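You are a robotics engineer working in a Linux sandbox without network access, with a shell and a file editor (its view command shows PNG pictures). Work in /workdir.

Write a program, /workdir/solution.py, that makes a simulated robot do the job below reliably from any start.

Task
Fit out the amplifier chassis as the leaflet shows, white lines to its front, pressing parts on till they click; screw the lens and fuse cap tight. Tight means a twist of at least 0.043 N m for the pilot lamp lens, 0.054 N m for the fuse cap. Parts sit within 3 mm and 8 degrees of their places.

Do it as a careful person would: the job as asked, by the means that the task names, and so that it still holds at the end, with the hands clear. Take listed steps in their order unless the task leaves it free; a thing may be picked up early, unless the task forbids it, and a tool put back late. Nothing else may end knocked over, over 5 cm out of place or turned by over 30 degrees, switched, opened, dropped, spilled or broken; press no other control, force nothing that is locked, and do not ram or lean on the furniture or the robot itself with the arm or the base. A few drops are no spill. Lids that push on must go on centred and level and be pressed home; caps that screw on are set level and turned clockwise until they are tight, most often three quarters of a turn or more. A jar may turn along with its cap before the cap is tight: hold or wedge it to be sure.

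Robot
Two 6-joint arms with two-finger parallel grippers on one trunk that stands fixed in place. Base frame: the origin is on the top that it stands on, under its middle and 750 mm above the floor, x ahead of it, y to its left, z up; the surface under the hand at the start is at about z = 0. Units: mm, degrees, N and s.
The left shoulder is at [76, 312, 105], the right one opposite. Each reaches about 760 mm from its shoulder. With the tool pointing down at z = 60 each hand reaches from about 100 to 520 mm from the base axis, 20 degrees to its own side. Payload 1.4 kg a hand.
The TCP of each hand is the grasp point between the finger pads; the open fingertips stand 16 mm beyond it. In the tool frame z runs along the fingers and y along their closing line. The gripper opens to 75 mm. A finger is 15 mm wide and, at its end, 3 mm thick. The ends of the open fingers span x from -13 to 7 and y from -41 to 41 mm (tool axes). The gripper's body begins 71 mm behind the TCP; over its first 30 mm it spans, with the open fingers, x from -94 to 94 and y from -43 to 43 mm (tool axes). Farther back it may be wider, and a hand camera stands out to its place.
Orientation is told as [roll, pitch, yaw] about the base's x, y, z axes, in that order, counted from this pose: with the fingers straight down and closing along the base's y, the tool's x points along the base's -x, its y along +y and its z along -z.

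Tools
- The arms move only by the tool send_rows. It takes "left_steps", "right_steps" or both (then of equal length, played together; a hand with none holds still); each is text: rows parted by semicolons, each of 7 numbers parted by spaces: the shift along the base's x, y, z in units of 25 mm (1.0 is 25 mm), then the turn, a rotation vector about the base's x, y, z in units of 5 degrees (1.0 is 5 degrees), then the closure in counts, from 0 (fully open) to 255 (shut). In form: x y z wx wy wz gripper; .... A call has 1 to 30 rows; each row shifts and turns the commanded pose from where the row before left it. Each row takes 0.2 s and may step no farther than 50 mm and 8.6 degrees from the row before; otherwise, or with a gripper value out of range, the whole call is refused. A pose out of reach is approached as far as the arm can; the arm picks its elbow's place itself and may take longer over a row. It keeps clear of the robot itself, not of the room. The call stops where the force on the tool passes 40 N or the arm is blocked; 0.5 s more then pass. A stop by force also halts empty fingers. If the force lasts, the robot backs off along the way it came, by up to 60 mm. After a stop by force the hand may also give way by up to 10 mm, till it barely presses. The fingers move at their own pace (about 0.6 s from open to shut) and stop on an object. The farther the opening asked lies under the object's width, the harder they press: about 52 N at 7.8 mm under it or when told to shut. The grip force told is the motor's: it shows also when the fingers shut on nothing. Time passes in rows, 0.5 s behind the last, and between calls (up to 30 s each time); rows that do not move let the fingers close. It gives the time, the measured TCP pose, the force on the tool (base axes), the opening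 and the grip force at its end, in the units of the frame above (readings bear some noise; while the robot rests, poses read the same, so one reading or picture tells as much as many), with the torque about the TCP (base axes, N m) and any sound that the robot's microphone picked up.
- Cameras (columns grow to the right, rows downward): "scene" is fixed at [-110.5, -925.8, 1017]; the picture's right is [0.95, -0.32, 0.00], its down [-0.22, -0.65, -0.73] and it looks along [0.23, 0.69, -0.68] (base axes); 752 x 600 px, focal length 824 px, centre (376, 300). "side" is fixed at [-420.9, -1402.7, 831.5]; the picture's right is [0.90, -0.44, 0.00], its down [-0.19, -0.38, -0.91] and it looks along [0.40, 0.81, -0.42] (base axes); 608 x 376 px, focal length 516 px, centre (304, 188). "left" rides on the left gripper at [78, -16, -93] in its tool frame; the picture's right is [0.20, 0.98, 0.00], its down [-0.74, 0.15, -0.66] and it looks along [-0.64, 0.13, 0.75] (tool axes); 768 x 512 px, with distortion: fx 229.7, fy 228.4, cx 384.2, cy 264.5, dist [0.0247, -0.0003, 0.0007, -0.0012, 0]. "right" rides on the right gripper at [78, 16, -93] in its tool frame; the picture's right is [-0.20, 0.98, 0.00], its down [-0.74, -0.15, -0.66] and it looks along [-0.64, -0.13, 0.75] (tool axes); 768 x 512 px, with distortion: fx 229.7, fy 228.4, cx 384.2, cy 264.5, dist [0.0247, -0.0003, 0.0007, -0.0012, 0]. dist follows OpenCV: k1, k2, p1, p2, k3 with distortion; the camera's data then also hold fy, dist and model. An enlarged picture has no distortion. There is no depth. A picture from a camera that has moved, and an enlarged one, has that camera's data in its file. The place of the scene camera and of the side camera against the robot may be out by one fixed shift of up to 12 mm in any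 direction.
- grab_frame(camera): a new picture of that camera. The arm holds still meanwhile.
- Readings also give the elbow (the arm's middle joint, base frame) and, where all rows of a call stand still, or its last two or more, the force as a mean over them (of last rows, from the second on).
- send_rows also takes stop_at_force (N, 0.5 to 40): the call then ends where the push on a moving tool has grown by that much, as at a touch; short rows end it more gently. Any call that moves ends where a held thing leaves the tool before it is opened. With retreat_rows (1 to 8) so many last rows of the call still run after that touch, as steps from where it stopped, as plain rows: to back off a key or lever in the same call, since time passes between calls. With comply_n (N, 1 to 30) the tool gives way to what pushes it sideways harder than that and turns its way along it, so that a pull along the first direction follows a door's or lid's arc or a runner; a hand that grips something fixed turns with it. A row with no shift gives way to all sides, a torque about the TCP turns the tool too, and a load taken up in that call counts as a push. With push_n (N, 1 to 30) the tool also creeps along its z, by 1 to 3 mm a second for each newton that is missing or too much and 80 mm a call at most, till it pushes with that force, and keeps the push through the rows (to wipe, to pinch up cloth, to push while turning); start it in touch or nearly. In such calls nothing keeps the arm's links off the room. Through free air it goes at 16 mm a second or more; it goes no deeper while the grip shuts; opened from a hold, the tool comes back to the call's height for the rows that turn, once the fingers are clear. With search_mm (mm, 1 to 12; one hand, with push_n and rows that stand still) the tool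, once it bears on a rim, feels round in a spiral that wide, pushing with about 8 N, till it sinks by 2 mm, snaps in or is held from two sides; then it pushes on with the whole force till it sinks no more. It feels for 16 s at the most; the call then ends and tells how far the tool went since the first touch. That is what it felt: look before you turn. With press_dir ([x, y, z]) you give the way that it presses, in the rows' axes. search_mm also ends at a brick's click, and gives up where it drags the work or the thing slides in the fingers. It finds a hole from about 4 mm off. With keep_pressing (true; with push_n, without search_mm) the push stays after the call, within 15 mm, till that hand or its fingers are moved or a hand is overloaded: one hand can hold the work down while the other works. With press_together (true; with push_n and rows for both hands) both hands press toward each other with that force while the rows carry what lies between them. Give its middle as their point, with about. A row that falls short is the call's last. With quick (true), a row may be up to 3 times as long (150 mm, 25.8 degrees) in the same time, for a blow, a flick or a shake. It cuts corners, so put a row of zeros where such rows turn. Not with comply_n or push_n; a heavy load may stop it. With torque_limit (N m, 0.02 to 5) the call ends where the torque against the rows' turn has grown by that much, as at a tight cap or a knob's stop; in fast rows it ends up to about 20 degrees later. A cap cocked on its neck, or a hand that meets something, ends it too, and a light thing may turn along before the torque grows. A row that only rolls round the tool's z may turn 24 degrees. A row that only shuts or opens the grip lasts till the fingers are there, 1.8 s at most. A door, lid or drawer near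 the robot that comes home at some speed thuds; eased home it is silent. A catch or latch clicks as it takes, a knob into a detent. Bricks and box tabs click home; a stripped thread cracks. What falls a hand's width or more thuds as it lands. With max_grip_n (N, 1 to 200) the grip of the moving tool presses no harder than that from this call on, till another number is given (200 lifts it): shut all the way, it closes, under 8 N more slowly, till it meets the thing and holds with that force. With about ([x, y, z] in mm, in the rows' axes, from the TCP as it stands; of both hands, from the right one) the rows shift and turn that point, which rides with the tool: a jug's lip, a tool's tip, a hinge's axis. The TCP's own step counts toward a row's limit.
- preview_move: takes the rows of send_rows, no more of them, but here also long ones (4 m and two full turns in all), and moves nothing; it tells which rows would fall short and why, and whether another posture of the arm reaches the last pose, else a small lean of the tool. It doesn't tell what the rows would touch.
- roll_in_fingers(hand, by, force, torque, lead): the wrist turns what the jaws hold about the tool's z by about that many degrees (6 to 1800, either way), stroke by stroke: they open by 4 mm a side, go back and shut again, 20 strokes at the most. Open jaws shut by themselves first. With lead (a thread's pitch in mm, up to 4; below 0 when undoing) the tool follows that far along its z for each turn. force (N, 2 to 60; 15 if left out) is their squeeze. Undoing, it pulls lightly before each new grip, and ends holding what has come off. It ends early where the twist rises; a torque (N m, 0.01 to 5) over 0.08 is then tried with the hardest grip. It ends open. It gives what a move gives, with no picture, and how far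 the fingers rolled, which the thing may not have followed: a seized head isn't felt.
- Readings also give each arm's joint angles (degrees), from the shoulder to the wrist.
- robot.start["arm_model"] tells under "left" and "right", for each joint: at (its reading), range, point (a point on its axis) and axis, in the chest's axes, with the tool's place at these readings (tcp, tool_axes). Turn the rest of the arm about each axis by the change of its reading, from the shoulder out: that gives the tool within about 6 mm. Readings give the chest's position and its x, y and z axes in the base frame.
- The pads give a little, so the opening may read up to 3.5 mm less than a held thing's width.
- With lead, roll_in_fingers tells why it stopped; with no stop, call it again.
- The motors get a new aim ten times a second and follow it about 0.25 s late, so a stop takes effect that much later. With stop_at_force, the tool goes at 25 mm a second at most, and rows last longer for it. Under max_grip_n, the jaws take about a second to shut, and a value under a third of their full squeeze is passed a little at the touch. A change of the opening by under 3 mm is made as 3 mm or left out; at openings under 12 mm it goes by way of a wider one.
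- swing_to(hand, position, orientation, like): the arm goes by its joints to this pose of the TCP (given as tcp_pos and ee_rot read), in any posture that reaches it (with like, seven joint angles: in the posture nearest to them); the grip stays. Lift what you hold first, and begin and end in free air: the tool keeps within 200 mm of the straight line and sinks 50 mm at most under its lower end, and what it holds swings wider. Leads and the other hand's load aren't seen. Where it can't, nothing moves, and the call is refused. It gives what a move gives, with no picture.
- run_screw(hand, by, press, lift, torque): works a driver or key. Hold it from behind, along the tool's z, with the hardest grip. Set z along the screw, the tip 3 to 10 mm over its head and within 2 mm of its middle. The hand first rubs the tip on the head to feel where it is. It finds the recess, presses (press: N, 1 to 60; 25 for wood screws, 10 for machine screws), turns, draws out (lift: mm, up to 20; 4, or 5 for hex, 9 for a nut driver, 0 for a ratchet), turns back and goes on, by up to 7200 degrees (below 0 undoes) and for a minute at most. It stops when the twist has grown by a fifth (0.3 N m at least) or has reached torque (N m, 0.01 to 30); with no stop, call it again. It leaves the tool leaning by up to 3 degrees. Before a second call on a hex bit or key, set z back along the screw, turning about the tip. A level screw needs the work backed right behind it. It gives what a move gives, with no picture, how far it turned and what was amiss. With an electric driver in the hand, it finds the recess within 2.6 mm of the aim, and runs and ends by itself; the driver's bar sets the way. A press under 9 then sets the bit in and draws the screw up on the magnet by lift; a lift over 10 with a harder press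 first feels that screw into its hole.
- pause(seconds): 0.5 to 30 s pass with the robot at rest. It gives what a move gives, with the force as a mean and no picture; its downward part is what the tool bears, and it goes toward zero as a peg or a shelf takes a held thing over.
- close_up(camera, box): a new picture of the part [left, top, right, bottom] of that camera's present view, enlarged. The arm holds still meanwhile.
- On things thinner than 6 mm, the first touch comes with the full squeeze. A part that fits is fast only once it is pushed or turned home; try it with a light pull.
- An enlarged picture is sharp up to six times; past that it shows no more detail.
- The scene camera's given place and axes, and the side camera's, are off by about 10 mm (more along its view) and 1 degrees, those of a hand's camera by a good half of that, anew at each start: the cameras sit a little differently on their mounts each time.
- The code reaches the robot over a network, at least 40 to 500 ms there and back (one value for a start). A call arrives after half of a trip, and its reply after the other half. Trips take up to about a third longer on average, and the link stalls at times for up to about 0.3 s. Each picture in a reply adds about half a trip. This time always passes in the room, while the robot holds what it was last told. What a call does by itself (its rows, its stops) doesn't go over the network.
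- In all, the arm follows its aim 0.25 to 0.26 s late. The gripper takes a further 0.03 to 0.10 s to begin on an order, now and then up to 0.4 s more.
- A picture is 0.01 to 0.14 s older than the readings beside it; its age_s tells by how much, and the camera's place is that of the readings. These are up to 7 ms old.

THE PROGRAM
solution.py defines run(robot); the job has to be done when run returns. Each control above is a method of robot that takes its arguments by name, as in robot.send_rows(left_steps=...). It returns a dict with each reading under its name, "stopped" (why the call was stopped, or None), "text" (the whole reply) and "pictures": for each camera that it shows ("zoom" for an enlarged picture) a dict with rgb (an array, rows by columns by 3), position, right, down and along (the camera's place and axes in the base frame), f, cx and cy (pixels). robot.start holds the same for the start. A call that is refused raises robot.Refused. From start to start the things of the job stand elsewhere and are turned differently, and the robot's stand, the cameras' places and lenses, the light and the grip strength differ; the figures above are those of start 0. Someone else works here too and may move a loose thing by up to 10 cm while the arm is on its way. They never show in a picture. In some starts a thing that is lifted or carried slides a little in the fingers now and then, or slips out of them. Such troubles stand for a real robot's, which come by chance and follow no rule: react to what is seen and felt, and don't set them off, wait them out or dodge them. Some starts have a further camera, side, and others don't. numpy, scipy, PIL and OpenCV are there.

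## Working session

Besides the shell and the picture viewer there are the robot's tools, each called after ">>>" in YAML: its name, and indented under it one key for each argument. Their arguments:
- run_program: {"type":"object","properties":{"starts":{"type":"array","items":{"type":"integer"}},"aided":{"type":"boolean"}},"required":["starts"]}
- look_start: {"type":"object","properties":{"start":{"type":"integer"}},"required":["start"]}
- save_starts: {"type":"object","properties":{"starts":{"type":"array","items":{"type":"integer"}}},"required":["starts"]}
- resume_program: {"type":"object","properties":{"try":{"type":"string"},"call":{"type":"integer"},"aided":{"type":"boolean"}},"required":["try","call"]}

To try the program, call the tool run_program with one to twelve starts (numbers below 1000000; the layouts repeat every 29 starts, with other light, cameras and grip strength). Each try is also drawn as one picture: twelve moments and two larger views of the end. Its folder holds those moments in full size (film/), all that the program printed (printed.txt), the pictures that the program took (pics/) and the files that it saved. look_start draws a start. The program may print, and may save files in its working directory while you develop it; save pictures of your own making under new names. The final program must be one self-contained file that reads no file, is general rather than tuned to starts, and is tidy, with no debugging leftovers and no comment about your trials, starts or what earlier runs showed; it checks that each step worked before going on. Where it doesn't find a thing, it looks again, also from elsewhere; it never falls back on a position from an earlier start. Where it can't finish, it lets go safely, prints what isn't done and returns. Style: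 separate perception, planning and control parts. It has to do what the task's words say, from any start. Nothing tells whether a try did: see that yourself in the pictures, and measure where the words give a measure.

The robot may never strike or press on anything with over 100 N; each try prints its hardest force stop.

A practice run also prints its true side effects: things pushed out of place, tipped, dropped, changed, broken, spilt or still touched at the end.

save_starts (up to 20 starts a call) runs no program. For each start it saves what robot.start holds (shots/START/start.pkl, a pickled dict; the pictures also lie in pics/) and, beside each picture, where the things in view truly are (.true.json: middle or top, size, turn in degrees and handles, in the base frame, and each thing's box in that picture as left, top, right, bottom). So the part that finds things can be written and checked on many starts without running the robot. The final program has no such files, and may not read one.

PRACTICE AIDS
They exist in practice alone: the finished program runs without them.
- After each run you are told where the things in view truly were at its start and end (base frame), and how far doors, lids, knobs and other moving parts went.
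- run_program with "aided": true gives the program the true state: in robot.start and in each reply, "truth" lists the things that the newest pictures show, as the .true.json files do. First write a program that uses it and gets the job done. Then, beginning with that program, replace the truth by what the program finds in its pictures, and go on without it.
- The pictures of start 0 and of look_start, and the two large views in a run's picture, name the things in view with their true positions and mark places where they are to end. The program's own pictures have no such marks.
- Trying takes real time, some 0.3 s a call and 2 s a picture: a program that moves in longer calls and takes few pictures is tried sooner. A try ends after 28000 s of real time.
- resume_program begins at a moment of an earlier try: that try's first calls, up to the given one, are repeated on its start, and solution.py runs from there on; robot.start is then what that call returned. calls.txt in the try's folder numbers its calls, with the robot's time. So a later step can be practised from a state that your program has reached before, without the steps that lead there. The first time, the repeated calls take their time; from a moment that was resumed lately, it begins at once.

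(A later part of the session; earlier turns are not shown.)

```bash
cd /workdir && cat src/e_find.py
```

```text
# ======================================================================================
# Perception: finding the parts, their exact poses and their white lines
# ======================================================================================


CONVINCING = 0.31  # the likeness that tells a part from whatever else is on the bench
CERTAIN = 0.55  # the likeness that needs no second look
EXPECTED = 0.24  # the likeness that is enough at the one place where a part belongs


class Ground:
    """The height of what a part can rest on, all over the bench."""

    CORNER, SIZE = vec(-260, -640), (520, 1280)

    def __init__(self):
        x, y = np.meshgrid(*[corner + 0.5 + np.arange(size) for corner, size in zip(self.CORNER, self.SIZE)], indexing="ij")
        self.map = np.zeros(self.SIZE, np.float32)
        for solid in floors() + fixtures():
            dx, dy = np.abs(x - solid.T[0, 3]), np.abs(y - solid.T[1, 3])
            over = np.hypot(dx, dy) < solid.half[0] if solid.round else (dx < solid.half[0]) & (dy < solid.half[1])
            self.map[over] = np.maximum(self.map[over], solid.T[2, 3] + solid.half[2])
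        self.furniture = Room(furniture())
        for holes, radius in ((BIG_HOLES, 12.5), (SMALL_HOLES, 8.5), ([FUSE_STAND], 6.0)):
            for hole in holes:
                self.map[np.hypot(x - hole[0], y - hole[1]) < radius] = MAT_TOP

    def under(self, points):
        cells = np.clip(points[..., :2] - self.CORNER, 0, np.subtract(self.SIZE, 1)).astype(int)
        return self.map[cells[..., 0], cells[..., 1]]

    def gap(self, kind, middles, axes):
        """How far each pose of a part hangs over the ground; below zero it is sunk in."""
        down = unit(axes * axes[:, 2:] - EZ + 1e-4 * EX)
        points = hull_of(kind) @ np.stack([down, np.cross(axes, down), axes], 1) + middles[:, None]
        return (points[..., 2] - self.under(points)).min(1)


@functools.lru_cache(maxsize=None)
def hull_of(kind):
    """Points on a part's surface, counted from its middle."""
    rings = [(h, r) for h, r, _ in kind.outline if r > 0.55 * kind.radius or h == 0]
    if kind.glass:
        rings += [(h, kind.glass[2]) for h in np.linspace(*kind.glass[:2], 5)]
    rings += [((h0 + h1) / 2 + d, r0) for (h0, r0, _), (h1, r1, _) in zip(kind.outline, kind.outline[1:]) if h1 - h0 > 40 for d in (-15, 0, 15)]
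    return np.array([r * level(a) + (h - kind.length / 2) * EZ for h, r in rings for a in (0, 60, -60, 180)])


def support_for(kind, middles, axes, scans, sharpness):
    """How much the pictures speak for each pose, per picture that shows it."""
    total, shown, _ = np.sum([scan.evidence(kind, middles, axes, sharpness) for scan in scans], 0)
    return total / (shown + 0.4)


def shading(part, scan):
    """How much the brightness varies across a lying part; zero if that is not in sight."""
    side = unit(cross(part.axis, scan.view.eye - part.middle))
    along, across = np.linspace(-0.35, 0.35, 9) * part.kind.length, np.linspace(-0.72, 0.72, 11) * part.kind.radius
    white, seen = scan.whiteness(part.middle + along[:, None, None] * part.axis + across[:, None] * side)
    rows = white[seen.min(1) > 0]
    return np.ptp(np.median(rows, 0)) if len(rows) > 1 else 0.0


def likeness(part, scans):
    """How much the pictures speak for a part, per millimetre of its edges; over CONVINCING it is there.

    A lying shield differs from a strip of paper or of bare table mainly by its shading."""
    total, _, length = np.sum([scan.evidence(part.kind, part.middle[None], part.axis[None], 1) for scan in scans], 0)
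    flat = part.kind is SHIELD and part.tilt > 60 and 0 < max(shading(part, scan) for scan in scans) < 0.2
    return float(total[0] / (length[0] + 25)) - 0.35 * flat


def echo(part, scans):
    """The likeness that a lying part also has one length farther on, as it has along any plain strip."""
    shifts = [way * part.kind.length * part.axis for way in (1, -1) if part.tilt > 70]
    return max([0.0] + [likeness(Part(part.kind, shifted(part.T, shift)), scans) for shift in shifts])


def refine(part, scans, ground, shift, lean, sharpnesses, draws=120):
    """A resting part, moved by about this shift and lean (toward its x and y) to where it fits the pictures best."""
    kind, middle, R, lean = part.kind, part.middle, part.T[:3, :3], np.radians(lean) * np.ones(2)
    for sharpness in sharpnesses:
        def poses(changes):
            return middle + changes[:, :3], unit(R[:, 2] + changes[:, 3:] @ R[:, :2].T)

        def score(changes):
            middles, axes = poses(changes)
            gap = ground.gap(kind, middles, axes)
            return support_for(kind, middles, axes, scans, sharpness) - 0.25 * kind.length * np.log(1 + (gap / 2) ** 2)

        change, fit = best_guess(score, np.diag(vec(shift, shift, shift / 2, *lean)), 2 * draws, 4, draws)
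        (middle,), (axis,) = poses(change[None])
        R, shift, lean = frame_on_axis(axis, R[:, 0]), shift * 0.4, lean * 0.4
    return placed(kind, middle, axis, R[:, 0], fit)


def settled(part, scans, ground, shift, lean, sharpnesses, draws=120):
    """Like refine, but a part is taken to stand upright or to lie flat unless the pictures clearly deny it."""
    kind = part.kind
    free = refine(part, scans, ground, shift, lean, sharpnesses, draws)
    if abs(free.tilt - 90 - 57 * kind.droop) < 12:
        true = placed(kind, free.middle, level(heading(free.axis)) - kind.droop * EZ, EZ)
        true = refine(true, scans, ground, shift / 2, (0, lean / 2), sharpnesses, draws // 2)
    elif abs(free.tilt - 90) > 65:
        axis = np.sign(free.axis[2]) * EZ
        true = placed(kind, free.middle + 0.3 * kind.length * axis[2] * (free.axis - axis), axis, free.T[:3, 0])
        true = refine(true, scans, ground, max(shift / 2, angle_between(axis, free.axis) / 8), 0, sharpnesses, draws // 2)
        if not kind.pins[0]:
            return true
    else:
        return free
    true.score *= 1.15
    return max(free, true, key=lambda p: p.score)


def rough_poses(kind, spots, ground):
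    """Every way that a part may stand, lean or lie over these spots, as middles and axes."""
    axes = [EZ] + [level(a) for a in range(0, 360, 20 if kind.length > 30 else 30)]
    axes += [unit(level(a) + steep * EZ) for steep in (1, 2.6) for a in range(0, 360, 45) if kind.pins[0]]
    axes = np.repeat(axes, len(spots), 0)
    middles = np.resize(spots, axes.shape)
    feet = middles - axes * kind.length * 0.4
    level_with = np.where(axes[:, 2] > 0.1, ground.under(feet), np.minimum(ground.under(middles), (ground.under(feet) + ground.under(2 * middles - feet)) / 2 + 5))
    middles[:, 2] = level_with + np.abs(axes[:, 2]) * kind.length / 2 + np.hypot(axes[:, 0], axes[:, 1]) * kind.radius * (1 - 0.6 * axes[:, 2])
    return middles, axes


def square(middle, half):
    return middle[0] - half, middle[0] + half, middle[1] - half, middle[1] + half


def candidates(kind, count, areas, scans, ground):
    """The most likely poses of a kind of part at so many places within areas, fitted to the pictures."""
    spots = np.array([(x, y, 10.0) for x0, x1, y0, y1 in areas for x in np.arange(x0, x1, 4.5) for y in np.arange(y0, y1, 4.5)])
    spots[:, 2] += ground.under(spots)
    spots = spots[ground.furniture.distances(spots).min(1) > 0]
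    worth = np.array([scan.worth(spots) for scan in scans]) if len(spots) else np.zeros((len(scans), 0))
    middles, axes = [], []
    for i, scan in enumerate(scans):
        own = spots[(worth.argmax(0) == i) & (worth[i] > 0)]
        if len(own):
            m, a = rough_poses(kind, own, ground)
            score = np.concatenate([scan.evidence(kind, m[k:k + 1500], a[k:k + 1500], 0)[0] for k in range(0, len(m), 1500)])
            best = np.argsort(-score)[:len(score) // 40 + 20]
            middles.append(m[best])
            axes.append(a[best])
    if not middles:
        return []
    middles, axes = np.concatenate(middles), np.concatenate(axes)
    score = support_for(kind, middles, axes, scans, 0)
    found = []
    for _ in range(count):
        if score.max() < 5:
            break
        near = np.linalg.norm(middles - middles[score.argmax()], axis=1) < 9 + 0.25 * kind.length
        local, tried = score * near, []
        while len(tried) < 4 and local.max() > 0.45 * score.max():
            k = local.argmax()
            tried.append(refine(placed(kind, middles[k], axes[k]), scans, ground, 3.5, 10 * (axes[k, 2] < 1), [0], 40))
            local[axes @ axes[k] > 0.75] = 0
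        found += [settled(part, scans, ground, 1.6, 5, [1], 60) for part in sorted(tried, key=lambda p: -p.score)[:2]]
        score[near] = 0
    return found


def overlap(a, b):
    """How deep two parts are sunk into each other."""
    balls = a.balls()
    return float((balls[:, 3] - Room(b.solids()).distances(balls[:, :3]).min(1)).max())


def find_parts(wanted, areas, scans, ground, known=()):
    """Up to the wanted number of each kind of part within areas, other than the known ones.

    The most convincing is taken first, and what it hides no longer speaks for any other."""
    options = [part for kind, count in wanted.items() if count for part in candidates(kind, count + 3, areas, scans, ground)]
    found, wanted = [], dict(wanted)
    while True:
        options = [part for part in options if wanted[part.kind]
                   and ground.furniture.distances(part.middle[None]).min() > 0.4 * part.kind.radius
                   and all(overlap(part, other) < 5 for other in found[-1:] or known)]
        merits = [likeness(part, scans) for part in options]
        merits = [part.score * min(merit - echo(part, scans), 0.8) if merit > CONVINCING else 0 for part, merit in zip(options, merits)]
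        if max(merits, default=0) < 8:
            return found and found + find_parts(wanted, areas, scans, ground, [*known, *found])
        part = settled(options[np.argmax(merits)], scans, ground, 1.2, 3, (1, 2), 80)
        part.likeness = likeness(part, scans)
        find_line(part, scans)
        found.append(part)
        wanted[part.kind] -= 1
        for scan in scans:
            scan.cover(part.balls())


def find_in_place(part, scans):
    """Whether the pictures show an upright part just where it is thought to be; looks for its white line there."""
    def score(shifts):
        return support_for(part.kind, part.middle + shifts, np.tile(EZ, (len(shifts), 1)), scans, 1)

    seen = Part(part.kind, shifted(part.T, best_guess(score, np.diag(vec(1.2, 1.2, 0.6)), 150, 3, 60)[0]))
    find_line(seen, scans)
    if seen.line_seen:
        part.T[:3, :3], part.line_seen = seen.T[:3, :3], True
    return likeness(seen, scans) > EXPECTED


def is_in_stand(part):
    return part.kind is FUSE and not part.history and len(part.failures) < 3 and norm((part.middle - FUSE_STAND)[:2]) < 1


def find_again(part, scan, ground, others):
    """Brings a resting part's pose up to date from a close picture; False if it is not there."""
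    kind = part.kind
    if is_in_stand(part) and find_in_place(part, [scan]):
        return True
    options = [settled(part, [scan], ground, 2.5, 4, (0, 1), 80)]
    if likeness(options[0], [scan]) < 0.6:
        options += candidates(kind, 1, [square(part.middle, 27.1)], [scan], ground)
    best = max(options, key=lambda option: option.score)
    if not kind.pins[0]:
        reverse = settled(placed(kind, best.middle, -best.axis), [scan], ground, 1.2, 2, (1,), 50)
        best = reverse if reverse.score > best.score + (16 if best.tilt < 30 else 4) else best
    enough = CONVINCING if norm(best.middle - part.middle) < 8 else CERTAIN
    merit = likeness(best, [scan])
    if merit < enough or any(overlap(best, other) > 7 for other in others):
        return False
    part.likeness = max(part.likeness, merit)
    best = settled(best, [scan], ground, 0.8, 2, (2,), 80)
    part.line_seen &= norm(best.middle - part.middle) < 4
    part.T = pose(frame_on_axis(best.axis, part.T[:3, 0]), best.T[:3, 3])
    find_line(part, [scan])
    return True


def find_in_hand(part, tool, scan):
    """Brings a held part's pose up to date from a picture; gives whether it has clearly slid."""
    kind, R = part.kind, tool[:3, :3]
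    to_middle = (part.middle - apply(tool, 6 * EZ)) @ part.axis
    pivot, leans = part.middle - to_middle * part.axis, np.array([cross(R[:, 1], part.axis), R[:, 1]])

    def fit(spread, sharpnesses):
        def poses(changes):
            axes = unit(part.axis + np.radians(changes[:, 3:]) @ leans)
            return pivot + changes[:, :3] @ R.T + to_middle * axes, axes

        def score(changes):
            return scan.evidence(kind, *poses(changes), sharpness)[0] - 2 * np.sum((changes / spread) ** 2, 1)

        start = np.zeros(5)
        for step, sharpness in enumerate(sharpnesses):
            start = start + best_guess(lambda c: score(start + c), np.diag(spread) * 0.5 ** step, 300, 4, 100)[0]
        (middle,), (axis,) = poses(start[None])
        return placed(kind, middle, axis, part.T[:3, 0], float(score(start[None])[0]))

    swing = 1.0 if kind.length > 35 else 0.1  # a picture does not tell how a short part leans
    kept = fit(vec(1.2, 1.8, 0.9, 1.6 * swing, 0.6 * swing), (1, 2))
    moved = fit(vec(5, 1.8, 7, 3.5 * swing, 0.6 * swing), (0, 1, 2))
    slid = (moved.score - kept.score) * max(likeness(moved, [scan]), 0) > 0.33 * max(kept.score, 40)
    part.T = (moved if slid else kept).T
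    find_line(part, [scan])
    return slid


def line_evidence(part, scan, angles, shifts):
    """For the white line at each angle round a part (rows) and shifted aside (columns):
    how strongly it shows there, and how well that place is seen. Near the part's outline it counts as unseen."""
    (h0, r0), (h1, r1), inner, outer, contrast = part.kind.line
    out = np.array([part.T[:3, :3] @ level(a) for a in angles])[:, None, None, None]
    aside, on_side = np.cross(part.axis, out), h0 != h1
    heights, radii = (np.linspace(a, b, 7)[:, None, None] for a, b in ((h0, h1), (r0, r1)))
    across = vec(-outer, -inner, inner, outer)[:, None] + shifts[:, None, None, None] * (not on_side)
    points = part.T[:3, 3] + heights * part.axis + (radii - on_side * across ** 2 / (2 * r1)) * out + across * aside
    white, seen = scan.whiteness(points)
    toward = unit(scan.view.eye - points)
    facing = np.sum(toward * (unit(out + across / r1 * aside) if on_side else part.axis), -1)
    if on_side:
        seen = seen * np.clip((np.sum(toward * out, -1) / np.sqrt(1.001 - (toward @ part.axis) ** 2) - 0.42) * 8, 0, 1)
    sight = (seen * np.clip((facing - 0.12) * 4, 0, 1)).min(-1) * min(1.0, contrast) ** 0.5
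    ridge = 2 * np.tanh(np.maximum((white[..., 1:3].mean(-1) - white[..., ::3].max(-1)) / contrast, -0.3) / 2)
    return np.mean(ridge * sight, -1), sight.mean(-1)


def bar_turn(part, scans, shift):
    """For a white bar on a part's top, about along its x and shifted aside: the turn that best fits its long edges."""
    (height, near), (_, far), *_ = part.kind.line
    turns, along, across = np.arange(-10, 10.1, 0.5), np.linspace(-3, 3, 19)[:, None, None], np.arange(-1.8, 1.85, 0.1)[:, None]
    points = np.array([vec((near + far) / 2, shift, height) + along * level(turn) + across * level(turn + 90) for turn in turns])
    sharpness = np.zeros(len(turns))
    for scan in scans:
        white, seen = scan.whiteness(apply(part.T, points.reshape(-1, 3)).reshape(points.shape))
        sharpness += np.sum(np.mean(np.diff(white) * seen.min((0, 2))[:, None], 1) ** 2, 1)
    return turns[np.argmax(ndimage.gaussian_filter1d(sharpness, 2) - 1e-9 * turns ** 2)]


def find_line(part, scans):
    """Turns a part's x to its white line if the pictures show it, else to the side that they show least."""
    if not part.kind.line:
        return
    angles, shifts = np.arange(0, 360, 1.5), np.linspace(-2.2, 2.2, 23)
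    total, weight = np.sum([line_evidence(part, scan, angles, shifts) for scan in scans], 0)
    strength = ndimage.gaussian_filter1d(total / (weight + 0.15), 1.5, axis=0, mode="wrap") - 0.025 * shifts ** 2
    sight = weight[:, weight.shape[1] // 2]
    if strength.max() > 0.36:
        row, column = np.unravel_index(strength.argmax(), strength.shape)
        part.T, part.line_seen = part.T @ pose(rot(EZ * angles[row])), True
        if not part.kind.pins[0]:
            part.T = part.T @ pose(rot(EZ * bar_turn(part, scans, shifts[column])))
    elif sight[0] > 0.5 or not part.line_seen:
        likely = ndimage.gaussian_filter1d(np.exp(-6 * sight) * (2 + np.cos(np.radians(angles))), 20, mode="wrap")
        part.T, part.line_seen = part.T @ pose(rot(EZ * angles[likely.argmax()])), False
```

```bash
cd /workdir && cat src/j_job.py
```

```text
# ======================================================================================
# Control: taking, putting down and fitting the parts
# ======================================================================================

HOVER = 7.0
TIGHT = 0.1  # N m; well over what the lens and the cap need
SCREW_GRIP, END_GRIP, FULL_GRIP = {LENS: 18, CAP: 32}, 20, 200  # N
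# How a part is rubbed over a rim, try after try: the strokes' heading, half their length, half their spread, the force.
RUBS = ((0, 7.5, 2.8, 1.5), (90, 7.5, 3.6, 1.5), (45, 9, 4.2, 0.7), (135, 9, 4.2, 2.5), (0, 9, 5.5, 1.0))


def is_askew(part):
    """Whether a part's white line has been seen to point too far from the front."""
    return part.line_seen and abs(wrap(heading(part.T[:3, 0]) - 180)) > 7.5


def zigzag(angle, stroke, spread):
    return [stroke * (abs((i + 2) % 8 - 4) / 2 - 1) * level(angle) + spread * (i / 13 - 1) * level(angle + 90) for i in range(27)]


class Job:
    def __init__(self, robot):
        self.cell, self.seats = Cell(robot), seats_in_order()
        self.whim, self.stumped = 0.0, 0

    # -- choosing

    def planner(self, part, seat, spare=12.0):
        cell = self.cell
        rooms = {arm: Room(cell.things(arm, part) + cell.other(arm).solids(cell.other(arm).rest_posture)) for arm in cell.arms}
        return Planner(rooms, cell.ground, part, seat, self.whim, spare)

    def loose(self, kind):
        return [part for part in self.cell.parts if part.kind is kind and not part.fitted]

    def choose(self, seat):
        """The next move toward filling a seat."""
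        self.cell.forget_mirages()
        if not self.loose(seat.kind) and not self.cell.find_missing(seat.kind):
            raise GiveUp(f"no {seat.kind.name} is to be seen")

        def planners(spare=12.0):
            return [self.planner(part, seat, spare) for part in self.loose(seat.kind)]

        def reaching(spare):
            return [planner.reach_in(endwise) for endwise in (False, True) for planner in planners(spare)]

        move = (next_move(planners()) or next_move(planners(), [Planner.nudged_free]) or next_move(reaching(12.0))
                or next_move(reaching(7.0)) or next_move(planners(), [Planner.nudged_anyhow]))
        if move is None:
            self.stumped += 1
            for part in self.loose(seat.kind):
                self.cell.look_round_for(part)
            raise (Setback if self.stumped < 6 else GiveUp)(f"no way is found to take a {seat.kind.name}")
        return move

    def allows(self, move, tool):
        """Whether the hand that makes a move can be at a pose."""
        arm, cell = move.arm, self.cell
        clearance, q = Clearance(arm.model, Room(cell.things(arm, move.part)), move.opening), arm.model.joints(tool)
        return arm.kinematics.margin(q) > 2.5 and clearance.of_arm(q) > -1.5

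    # -- taking

    def grip(self, move, harder=1.0):
        arm, kind = move.arm, move.part.kind
        endwise = move.gap == kind.length
        arm.grip(move.part, harder * (END_GRIP if endwise else SCREW_GRIP.get(kind, FULL_GRIP)))
        if not (0.85 if endwise else 0.55) * move.gap < arm.gap < max(move.gap, 2 * kind.radius) + 3:
            move.part.doubts += 2 * (arm.gap < 2)
            arm.release(move.opening)
            raise Setback(f"the fingers did not close on the {kind.name}")

    def approach(self, move):
        """Brings the hand before the part and has a close look; gives the tool's pose on the part,
        or None if the move has to be planned anew."""
        arm, part, cell = move.arm, move.part, self.cell
        back = pose(p=-way_back(part.kind, move.grip) * EZ)
        before = Part(part.kind, part.T)
        cell.rest(cell.other(arm))
        cell.travel(arm, arm.posture(part.T @ move.grip @ back), move.opening)
        vouched, part.vouched = part.vouched, False
        if not cell.look_again(arm, part) and not vouched:
            cell.look_round_for(part)
            return None
        if move.seated and part.kind.line and not part.line_seen:
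            part.line_hidden = not cell.look_for_line(arm, part)
            return None
        tool = shifted(turned(before.T, rotvec(align(before.axis, part.axis)), before.middle), part.middle - before.middle) @ move.grip
        if (norm(part.middle - before.middle) > 8 or angle_between(part.axis, before.axis) > 12
                or not self.allows(move, tool) or not self.allows(move, move.tool_at_end(inv(tool) @ part.T))):
            return None
        arm.aim = arm.read
        arm.glide(tool @ back)
        return tool

    def nudge(self, move, tool):
        """Moves a lying part with the closed fingertips."""
        arm, part, before = move.arm, move.part, move.part.T
        part.nudges.append((part.middle, unit(move.place[:3, 3] - before[:3, 3])))
        first, *others = [shifted(tool, shift) for shift in move.stroke]
        if arm.close_in(first):
            arm.glide(*others, stride=2.0)
        part.T = move.place
        self.cell.get_clear(arm)
        if not self.cell.look_again(arm, part):
            part.T = before
            if not self.cell.look_again(arm, part):
                self.cell.look_round_for(part)
        if part.blocked_ways:
            part.failures.append((arm.name, tool))

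    def take(self, move, tool):
        """Grips and lifts the part."""
        arm, part = move.arm, move.part
        try:
            if not arm.close_in(tool):
                raise Setback(f"the fingers met something on their way to the {part.kind.name}")
            self.grip(move)
        except Setback:
            part.failures.append((arm.name, tool))
            raise
        part.line_seen, part.line_hidden = part.line_seen and part.tilt < 30, False
        part.history.append(part.T)
        part.likeness, part.doubts = 1.0, 0
        arm.glide(*way_out(self.cell.clearance(arm), arm.tool, part), stride=6.0)

    # -- putting down

    def bring(self, move, height):
        """Carries the part to this height over its place and looks at it; gives the tool's pose for the place."""
        arm = move.arm
        self.cell.travel(arm, arm.posture(shifted(move.tool_at_end(arm.held), height * EZ)))
        self.cell.look_in_hand(arm)
        tool = move.tool_at_end(arm.held)
        if not self.allows(move, tool):
            raise Setback(f"the {move.part.kind.name} has slid in the fingers")
        arm.aim = arm.read
        return tool

    def let_go(self, move, gently=False):
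        arm = move.arm
        back = way_back(move.part.kind, inv(arm.held))
        arm.release(move.opening, gently)
        away = arm.aimed @ pose(p=-back * EZ)
        if arm.reaches(away):
            arm.glide(away)
        else:
            self.cell.get_clear(arm)

    def touch_down(self, arm, tool, deepest):
        """Aims at a pose and then ever deeper till the held part bears on something, and leaves it resting there."""
        arm.glide(tool, stride=4.0)
        for depth in range(4, deepest + 1, 4):
            before = arm.tool[2, 3]
            arm.glide(shifted(tool, -depth * EZ), stride=4.0)
            if arm.tool[2, 3] > before - 2:
                break
        arm.glide(shifted(tool, (arm.tool[2, 3] - tool[2, 3] - 0.3) * EZ))

    def park(self, move):
        self.touch_down(move.arm, self.bring(move, 14.0), 20)
        self.let_go(move, gently=True)

    def put_down(self, arm, seat):
        """Puts a held part down wherever its present hold allows."""
        self.cell.get_clear(arm)
        self.cell.look_in_hand(arm)
        planner = self.planner(arm.part, seat).take_only_by([(arm, inv(arm.held), 0.0)])
        move = next_move([planner], (Planner.upright, Planner.laid_down))
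        if move is None:
            raise Setback(f"no place is found for the {arm.part.kind.name}")
        self.park(move)

    # -- fitting

    def is_caught(self, arm, tool_at):
        """Whether something round the held part keeps it from going to and fro, and it has not climbed out of that."""
        height = arm.part.T[2, 3]
        middle, way, ends = tool_at(height + 1.2), level(heading(arm.tool[:3, 0])), []
        for side in (7, -7):
            arm.glide(shifted(middle, side * way), stride=5.0)
            ends.append(arm.part.T[:3, 3] @ way)
        arm.glide(middle, shifted(middle, -5 * EZ), stride=5.0)
        return ends[0] - ends[1] < 6.5 and arm.part.T[2, 3] < height + 2

    def slip_past(self, arm, tool_at, seat, rim, wary):
        """Lowers the held part onto a rim and rubs it to and fro there till it sinks; gives whether it has.

        If wary, its height alone is not trusted to tell that it has sunk at once."""
        part = arm.part
        arm.glide(tool_at(rim - 7), stride=3.5)
        touch, facing = part.T[2, 3], heading(arm.tool[:3, 0])
        sunk = (touch < rim - 4.8 and not wary) or (touch < rim - 1.8 and self.is_caught(arm, tool_at))
        for angle, stroke, spread, force in RUBS:
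            if not sunk:
                arm.rub([shifted(tool_at(touch), shift) for shift in zigzag(facing + angle, stroke, spread) + [0 * EX]], force)
                sunk = part.T[2, 3] < touch - 2.7 or (part.T[2, 3] < rim - 1.8 and self.is_caught(arm, tool_at))
        return (sunk or self.is_caught(arm, tool_at)) and norm((part.T[:3, 3] - seat.place)[:2]) < part.kind.radius + 2

    def press_home(self, arm, tool_at, seat):
        """Presses ever harder till the part clicks; gives whether it has."""
        for force in (12, 20, 28, 35, 41, 47):
            if arm.clicked or not arm.press(arm.posture(tool_at(arm.part.T[2, 3])), force):
                break
        arm.glide(tool_at(max(arm.part.T[2, 3], seat.home)))
        return arm.clicked

    def sweep(self, move, tool, seat):
        """How far the open hand can turn about a seat's axis from a pose, backward and forward."""
        arm = move.arm
        hand = Clearance(arm.model, Room(self.cell.things(arm, move.part)), move.opening - 4)

        def free(angle):
            T = turned(tool, angle * EZ, seat.place)
            return arm.kinematics.margin(arm.model.joints(T)) > 5 and hand.of_hand(T) > min(hand.of_hand(tool) - 0.5, 2.0)

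        first, last = (next((angle for angle in range(0, 240 * way, 4 * way) if not free(angle + 4 * way)), 240 * way) for way in (1, -1))
        if first - last < 36:
            raise Setback(f"there is no room to turn the {move.part.kind.name}")
        return first, last

    def screw(self, move, tool_at, seat):
        """Turns the part clockwise, stroke by stroke, till it is tight; gives whether it is."""
        arm, part = move.arm, move.part
        start = arm.part.T[2, 3]
        first, last = self.sweep(move, tool_at(seat.home + 1), seat)
        angle, done = 0.0, 0.0

        def height(done):
            return max(start - seat.lead * done / 360, seat.home)

        def at(angle, done, over=0.0):
            return turned(tool_at(height(done) + over), angle * EZ, seat.place)

        while done < 2400:
            stops = 0
            while angle > last + 8 and stops < 2:
                push = -4.0 if done < 300 else -2.0
                stopped = arm.twist([at(a, done + angle - a, push) for a in np.arange(angle - 6, last - 1, -6)], TIGHT)
                turn = (angle - heading((arm.tool @ inv(tool_at(0)))[:3, 0]) + 30) % 360 - 30
                angle, done = angle - turn, done + turn
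                if not stopped:
                    break
                stops = stops + 1 if turn < 20 else 1
            arm.glide(at(angle, done))
            if stops == 2:
                return done > 300
            arm.release(move.opening - 4)
            arm.glide(*[at(a, done, 3.0) for a in np.linspace(angle, first, math.ceil((first - angle) / 8.2) + 1)], at(first, done))
            arm.settle(at(first, done), 1.0, 2)
            part.T, angle = seat.pose(height(done)), first
            self.grip(move, 1 if done < 1400 else 1.5)
        return False

    def lower(self, arm, tool_at, seat):
        self.touch_down(arm, tool_at(seat.home), 4)
        return arm.part.T[2, 3] < seat.home + 4

    def make_fast(self, move, tool_at, seat):
        if seat.lead:
            return self.screw(move, tool_at, seat)
        return (self.press_home if seat.pressed else self.lower)(move.arm, tool_at, seat)

    def is_stuck(self, arm, tool_at):
        """Pulls lightly at the held part; gives whether it stays where it is."""
        height = arm.part.T[2, 3]
        for pull, give in ((8, 3.0), (13, 4.5)):
            arm.glide(tool_at(height + pull), stride=3.0)
            if arm.part.T[2, 3] > height + give:
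                return False
        arm.glide(tool_at(height))
        return True

    def grip_anew(self, move, tool_at):
        """Lets a part that is wedged on its seat right itself, and grips it again."""
        arm, part = move.arm, move.part
        arm.release(arm.gap + 6)
        arm.settle(tool_at(part.T[2, 3]))
        self.grip(move)

    def fit(self, move, seat):
        """Brings the held part to its seat and makes it fast there."""
        arm, part = move.arm, move.part
        if seat.lead:
            back = self.sweep(move, move.tool_at_end(arm.held), seat)[0]
            move.place = turned(move.place, (back - 4) * EZ, seat.place)
        for wary in (seat.lead > 0, True):
            tool = self.bring(move, seat.clear + HOVER - seat.home)
            if part.kind.line and not part.line_seen:
                raise Setback(f"the {part.kind.name}'s white line is not to be seen")

            def tool_at(height):
                return shifted(tool, (height - seat.home) * EZ)

            arm.glide(tool_at(seat.clear + 3))
            arm.settle(tool_at(seat.clear + 3))
            arm.clicked = False
            fast = all(self.slip_past(arm, tool_at, seat, rim, wary) for rim in seat.rims) and self.make_fast(move, tool_at, seat)
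            if not fast and part.T[2, 3] < seat.rims[0] - 1.5 and self.is_stuck(arm, tool_at):
                self.grip_anew(move, tool_at)
                fast = self.make_fast(move, tool_at, seat) or (part.T[2, 3] < seat.home + 2.5 and self.is_stuck(arm, tool_at))
            if fast:
                self.let_go(move)
                part.T, part.fitted = pose(rot(EZ * heading(part.T[:3, 0])), seat.pose(seat.home)[:3, 3]), True
                self.check(arm, part)
                if not (is_askew(part) and self.take_back(move, tool)):
                    return
            self.draw_off(arm, tool_at, seat)
        part.line_seen = False
        raise Setback(f"the {part.kind.name} does not go onto the {seat.name}")

    def take_back(self, move, tool):
        """Grips a part again that has just been let go on its seat; gives whether it has."""
        arm, part = move.arm, move.part
        try:
            self.cell.travel(arm, arm.posture(tool @ pose(p=-way_back(part.kind, move.grip) * EZ)), move.opening)
            if arm.close_in(tool):
                self.grip(move)
        except Setback as setback:
            print(f"{part.kind.name}: {setback}")
        part.fitted = arm.part is None
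        return not part.fitted

    def draw_off(self, arm, tool_at, seat):
        """Lifts the held part off a seat that it does not sit rightly on, pulling ever harder if it has to."""
        for pull in range(0, 49, 12):
            went = arm.pull(tool_at(seat.clear + HOVER + pull))
            if arm.part.T[2, 3] > seat.clear - 2:
                return
            if not went:
                break
        arm.glide(tool_at(arm.part.T[2, 3]))
        arm.release(arm.gap + 12)
        raise GiveUp(f"the {seat.kind.name} is stuck on the {seat.name}, but does not sit rightly")

    def check(self, arm, part):
        """Sees that a part has stayed on its seat, and how it is turned; it counts as loose again if it is found elsewhere."""
        cell, there, part.line_seen = self.cell, False, False
        for lean in (None, *LEANS[1:]):
            if lean is None or cell.aim(arm, part.middle, 190, lean):
                there |= find_in_place(part, [cell.look_at(arm, part)])
                if there and (not part.kind.line or part.line_seen and not is_askew(part)):
                    return
        if not there:
            known, part.line_seen = list(cell.parts), False
            cell.look_round_for(part)
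            if not any(other.kind is part.kind and norm(other.middle - part.middle) > 12 for other in cell.parts if other not in known):
                cell.parts = known

    # -- the whole job

    def recover(self, seat):
        """Gets both hands empty and into free air after a setback."""
        for arm in self.cell.arms:
            part = arm.part
            if part and arm.gap < 0.5 * arm.held_gap:
                arm.part = None
                self.cell.look_round_for(part)
            elif part:
                self.put_down(arm, seat)
            else:
                self.cell.get_clear(arm)

    def fill(self, seat):
        self.whim, self.stumped, troubled = 0.0, 0, False
        for _ in range(24):
            try:
                if troubled:
                    self.recover(seat)
                troubled = False
                move = self.choose(seat)
                tool = self.approach(move)
                if tool is None:
                    self.whim += 0.2
                elif move.stroke is not None:
                    self.nudge(move, tool)
                else:
                    self.take(move, tool)
                    self.fit(move, seat) if move.seated else self.park(move)
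                if move.part.fitted and is_askew(move.part):
                    raise GiveUp(f"the white line of the {seat.kind.name} on the {seat.name} is not to the front")
                if move.part.fitted and move.part in self.cell.parts:
                    return
            except Setback as setback:
                print(f"{seat.kind.name}: {setback}")
                self.whim, troubled = self.whim + 0.7, True
        raise GiveUp(f"the {seat.kind.name} could not be fitted")

    def run(self):
        self.cell.unfold()
        for arm in self.cell.arms:
            self.cell.survey(arm)
        for arm in self.cell.arms:
            self.cell.complete_survey(arm)
        while self.seats:
            self.fill(self.seats[0])
            self.seats.pop(0)

    def drop_off(self, arm):
        """Lowers the held part straight down onto whatever is there, and lets go."""
        self.touch_down(arm, arm.tool, 200)
        arm.release(arm.gap + 12)
        arm.glide(shifted(arm.aimed, 30 * EZ))

    def finish(self):
        """Lets go safely of what is still held, and takes the hands away."""
        for arm in self.cell.arms:
            steps = [lambda: arm.part and self.put_down(arm, self.seats[0]), lambda: arm.part and self.drop_off(arm),
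                     lambda: self.cell.rest(arm)]
            for step in steps:
                try:
                    step()
                except Setback as setback:
                    print(f"While clearing away: {setback}.")


def run(robot):
    cv2.setNumThreads(1)
    job = Job(robot)
    try:
        job.run()
    except (Setback, GiveUp) as reason:
        print(f"Stopped: {reason}.")
    finally:
        job.finish()
    print("Not done: " + "; ".join(f"{seat.kind.name} on the {seat.name}" for seat in job.seats) if job.seats else "All parts are fitted.")
```

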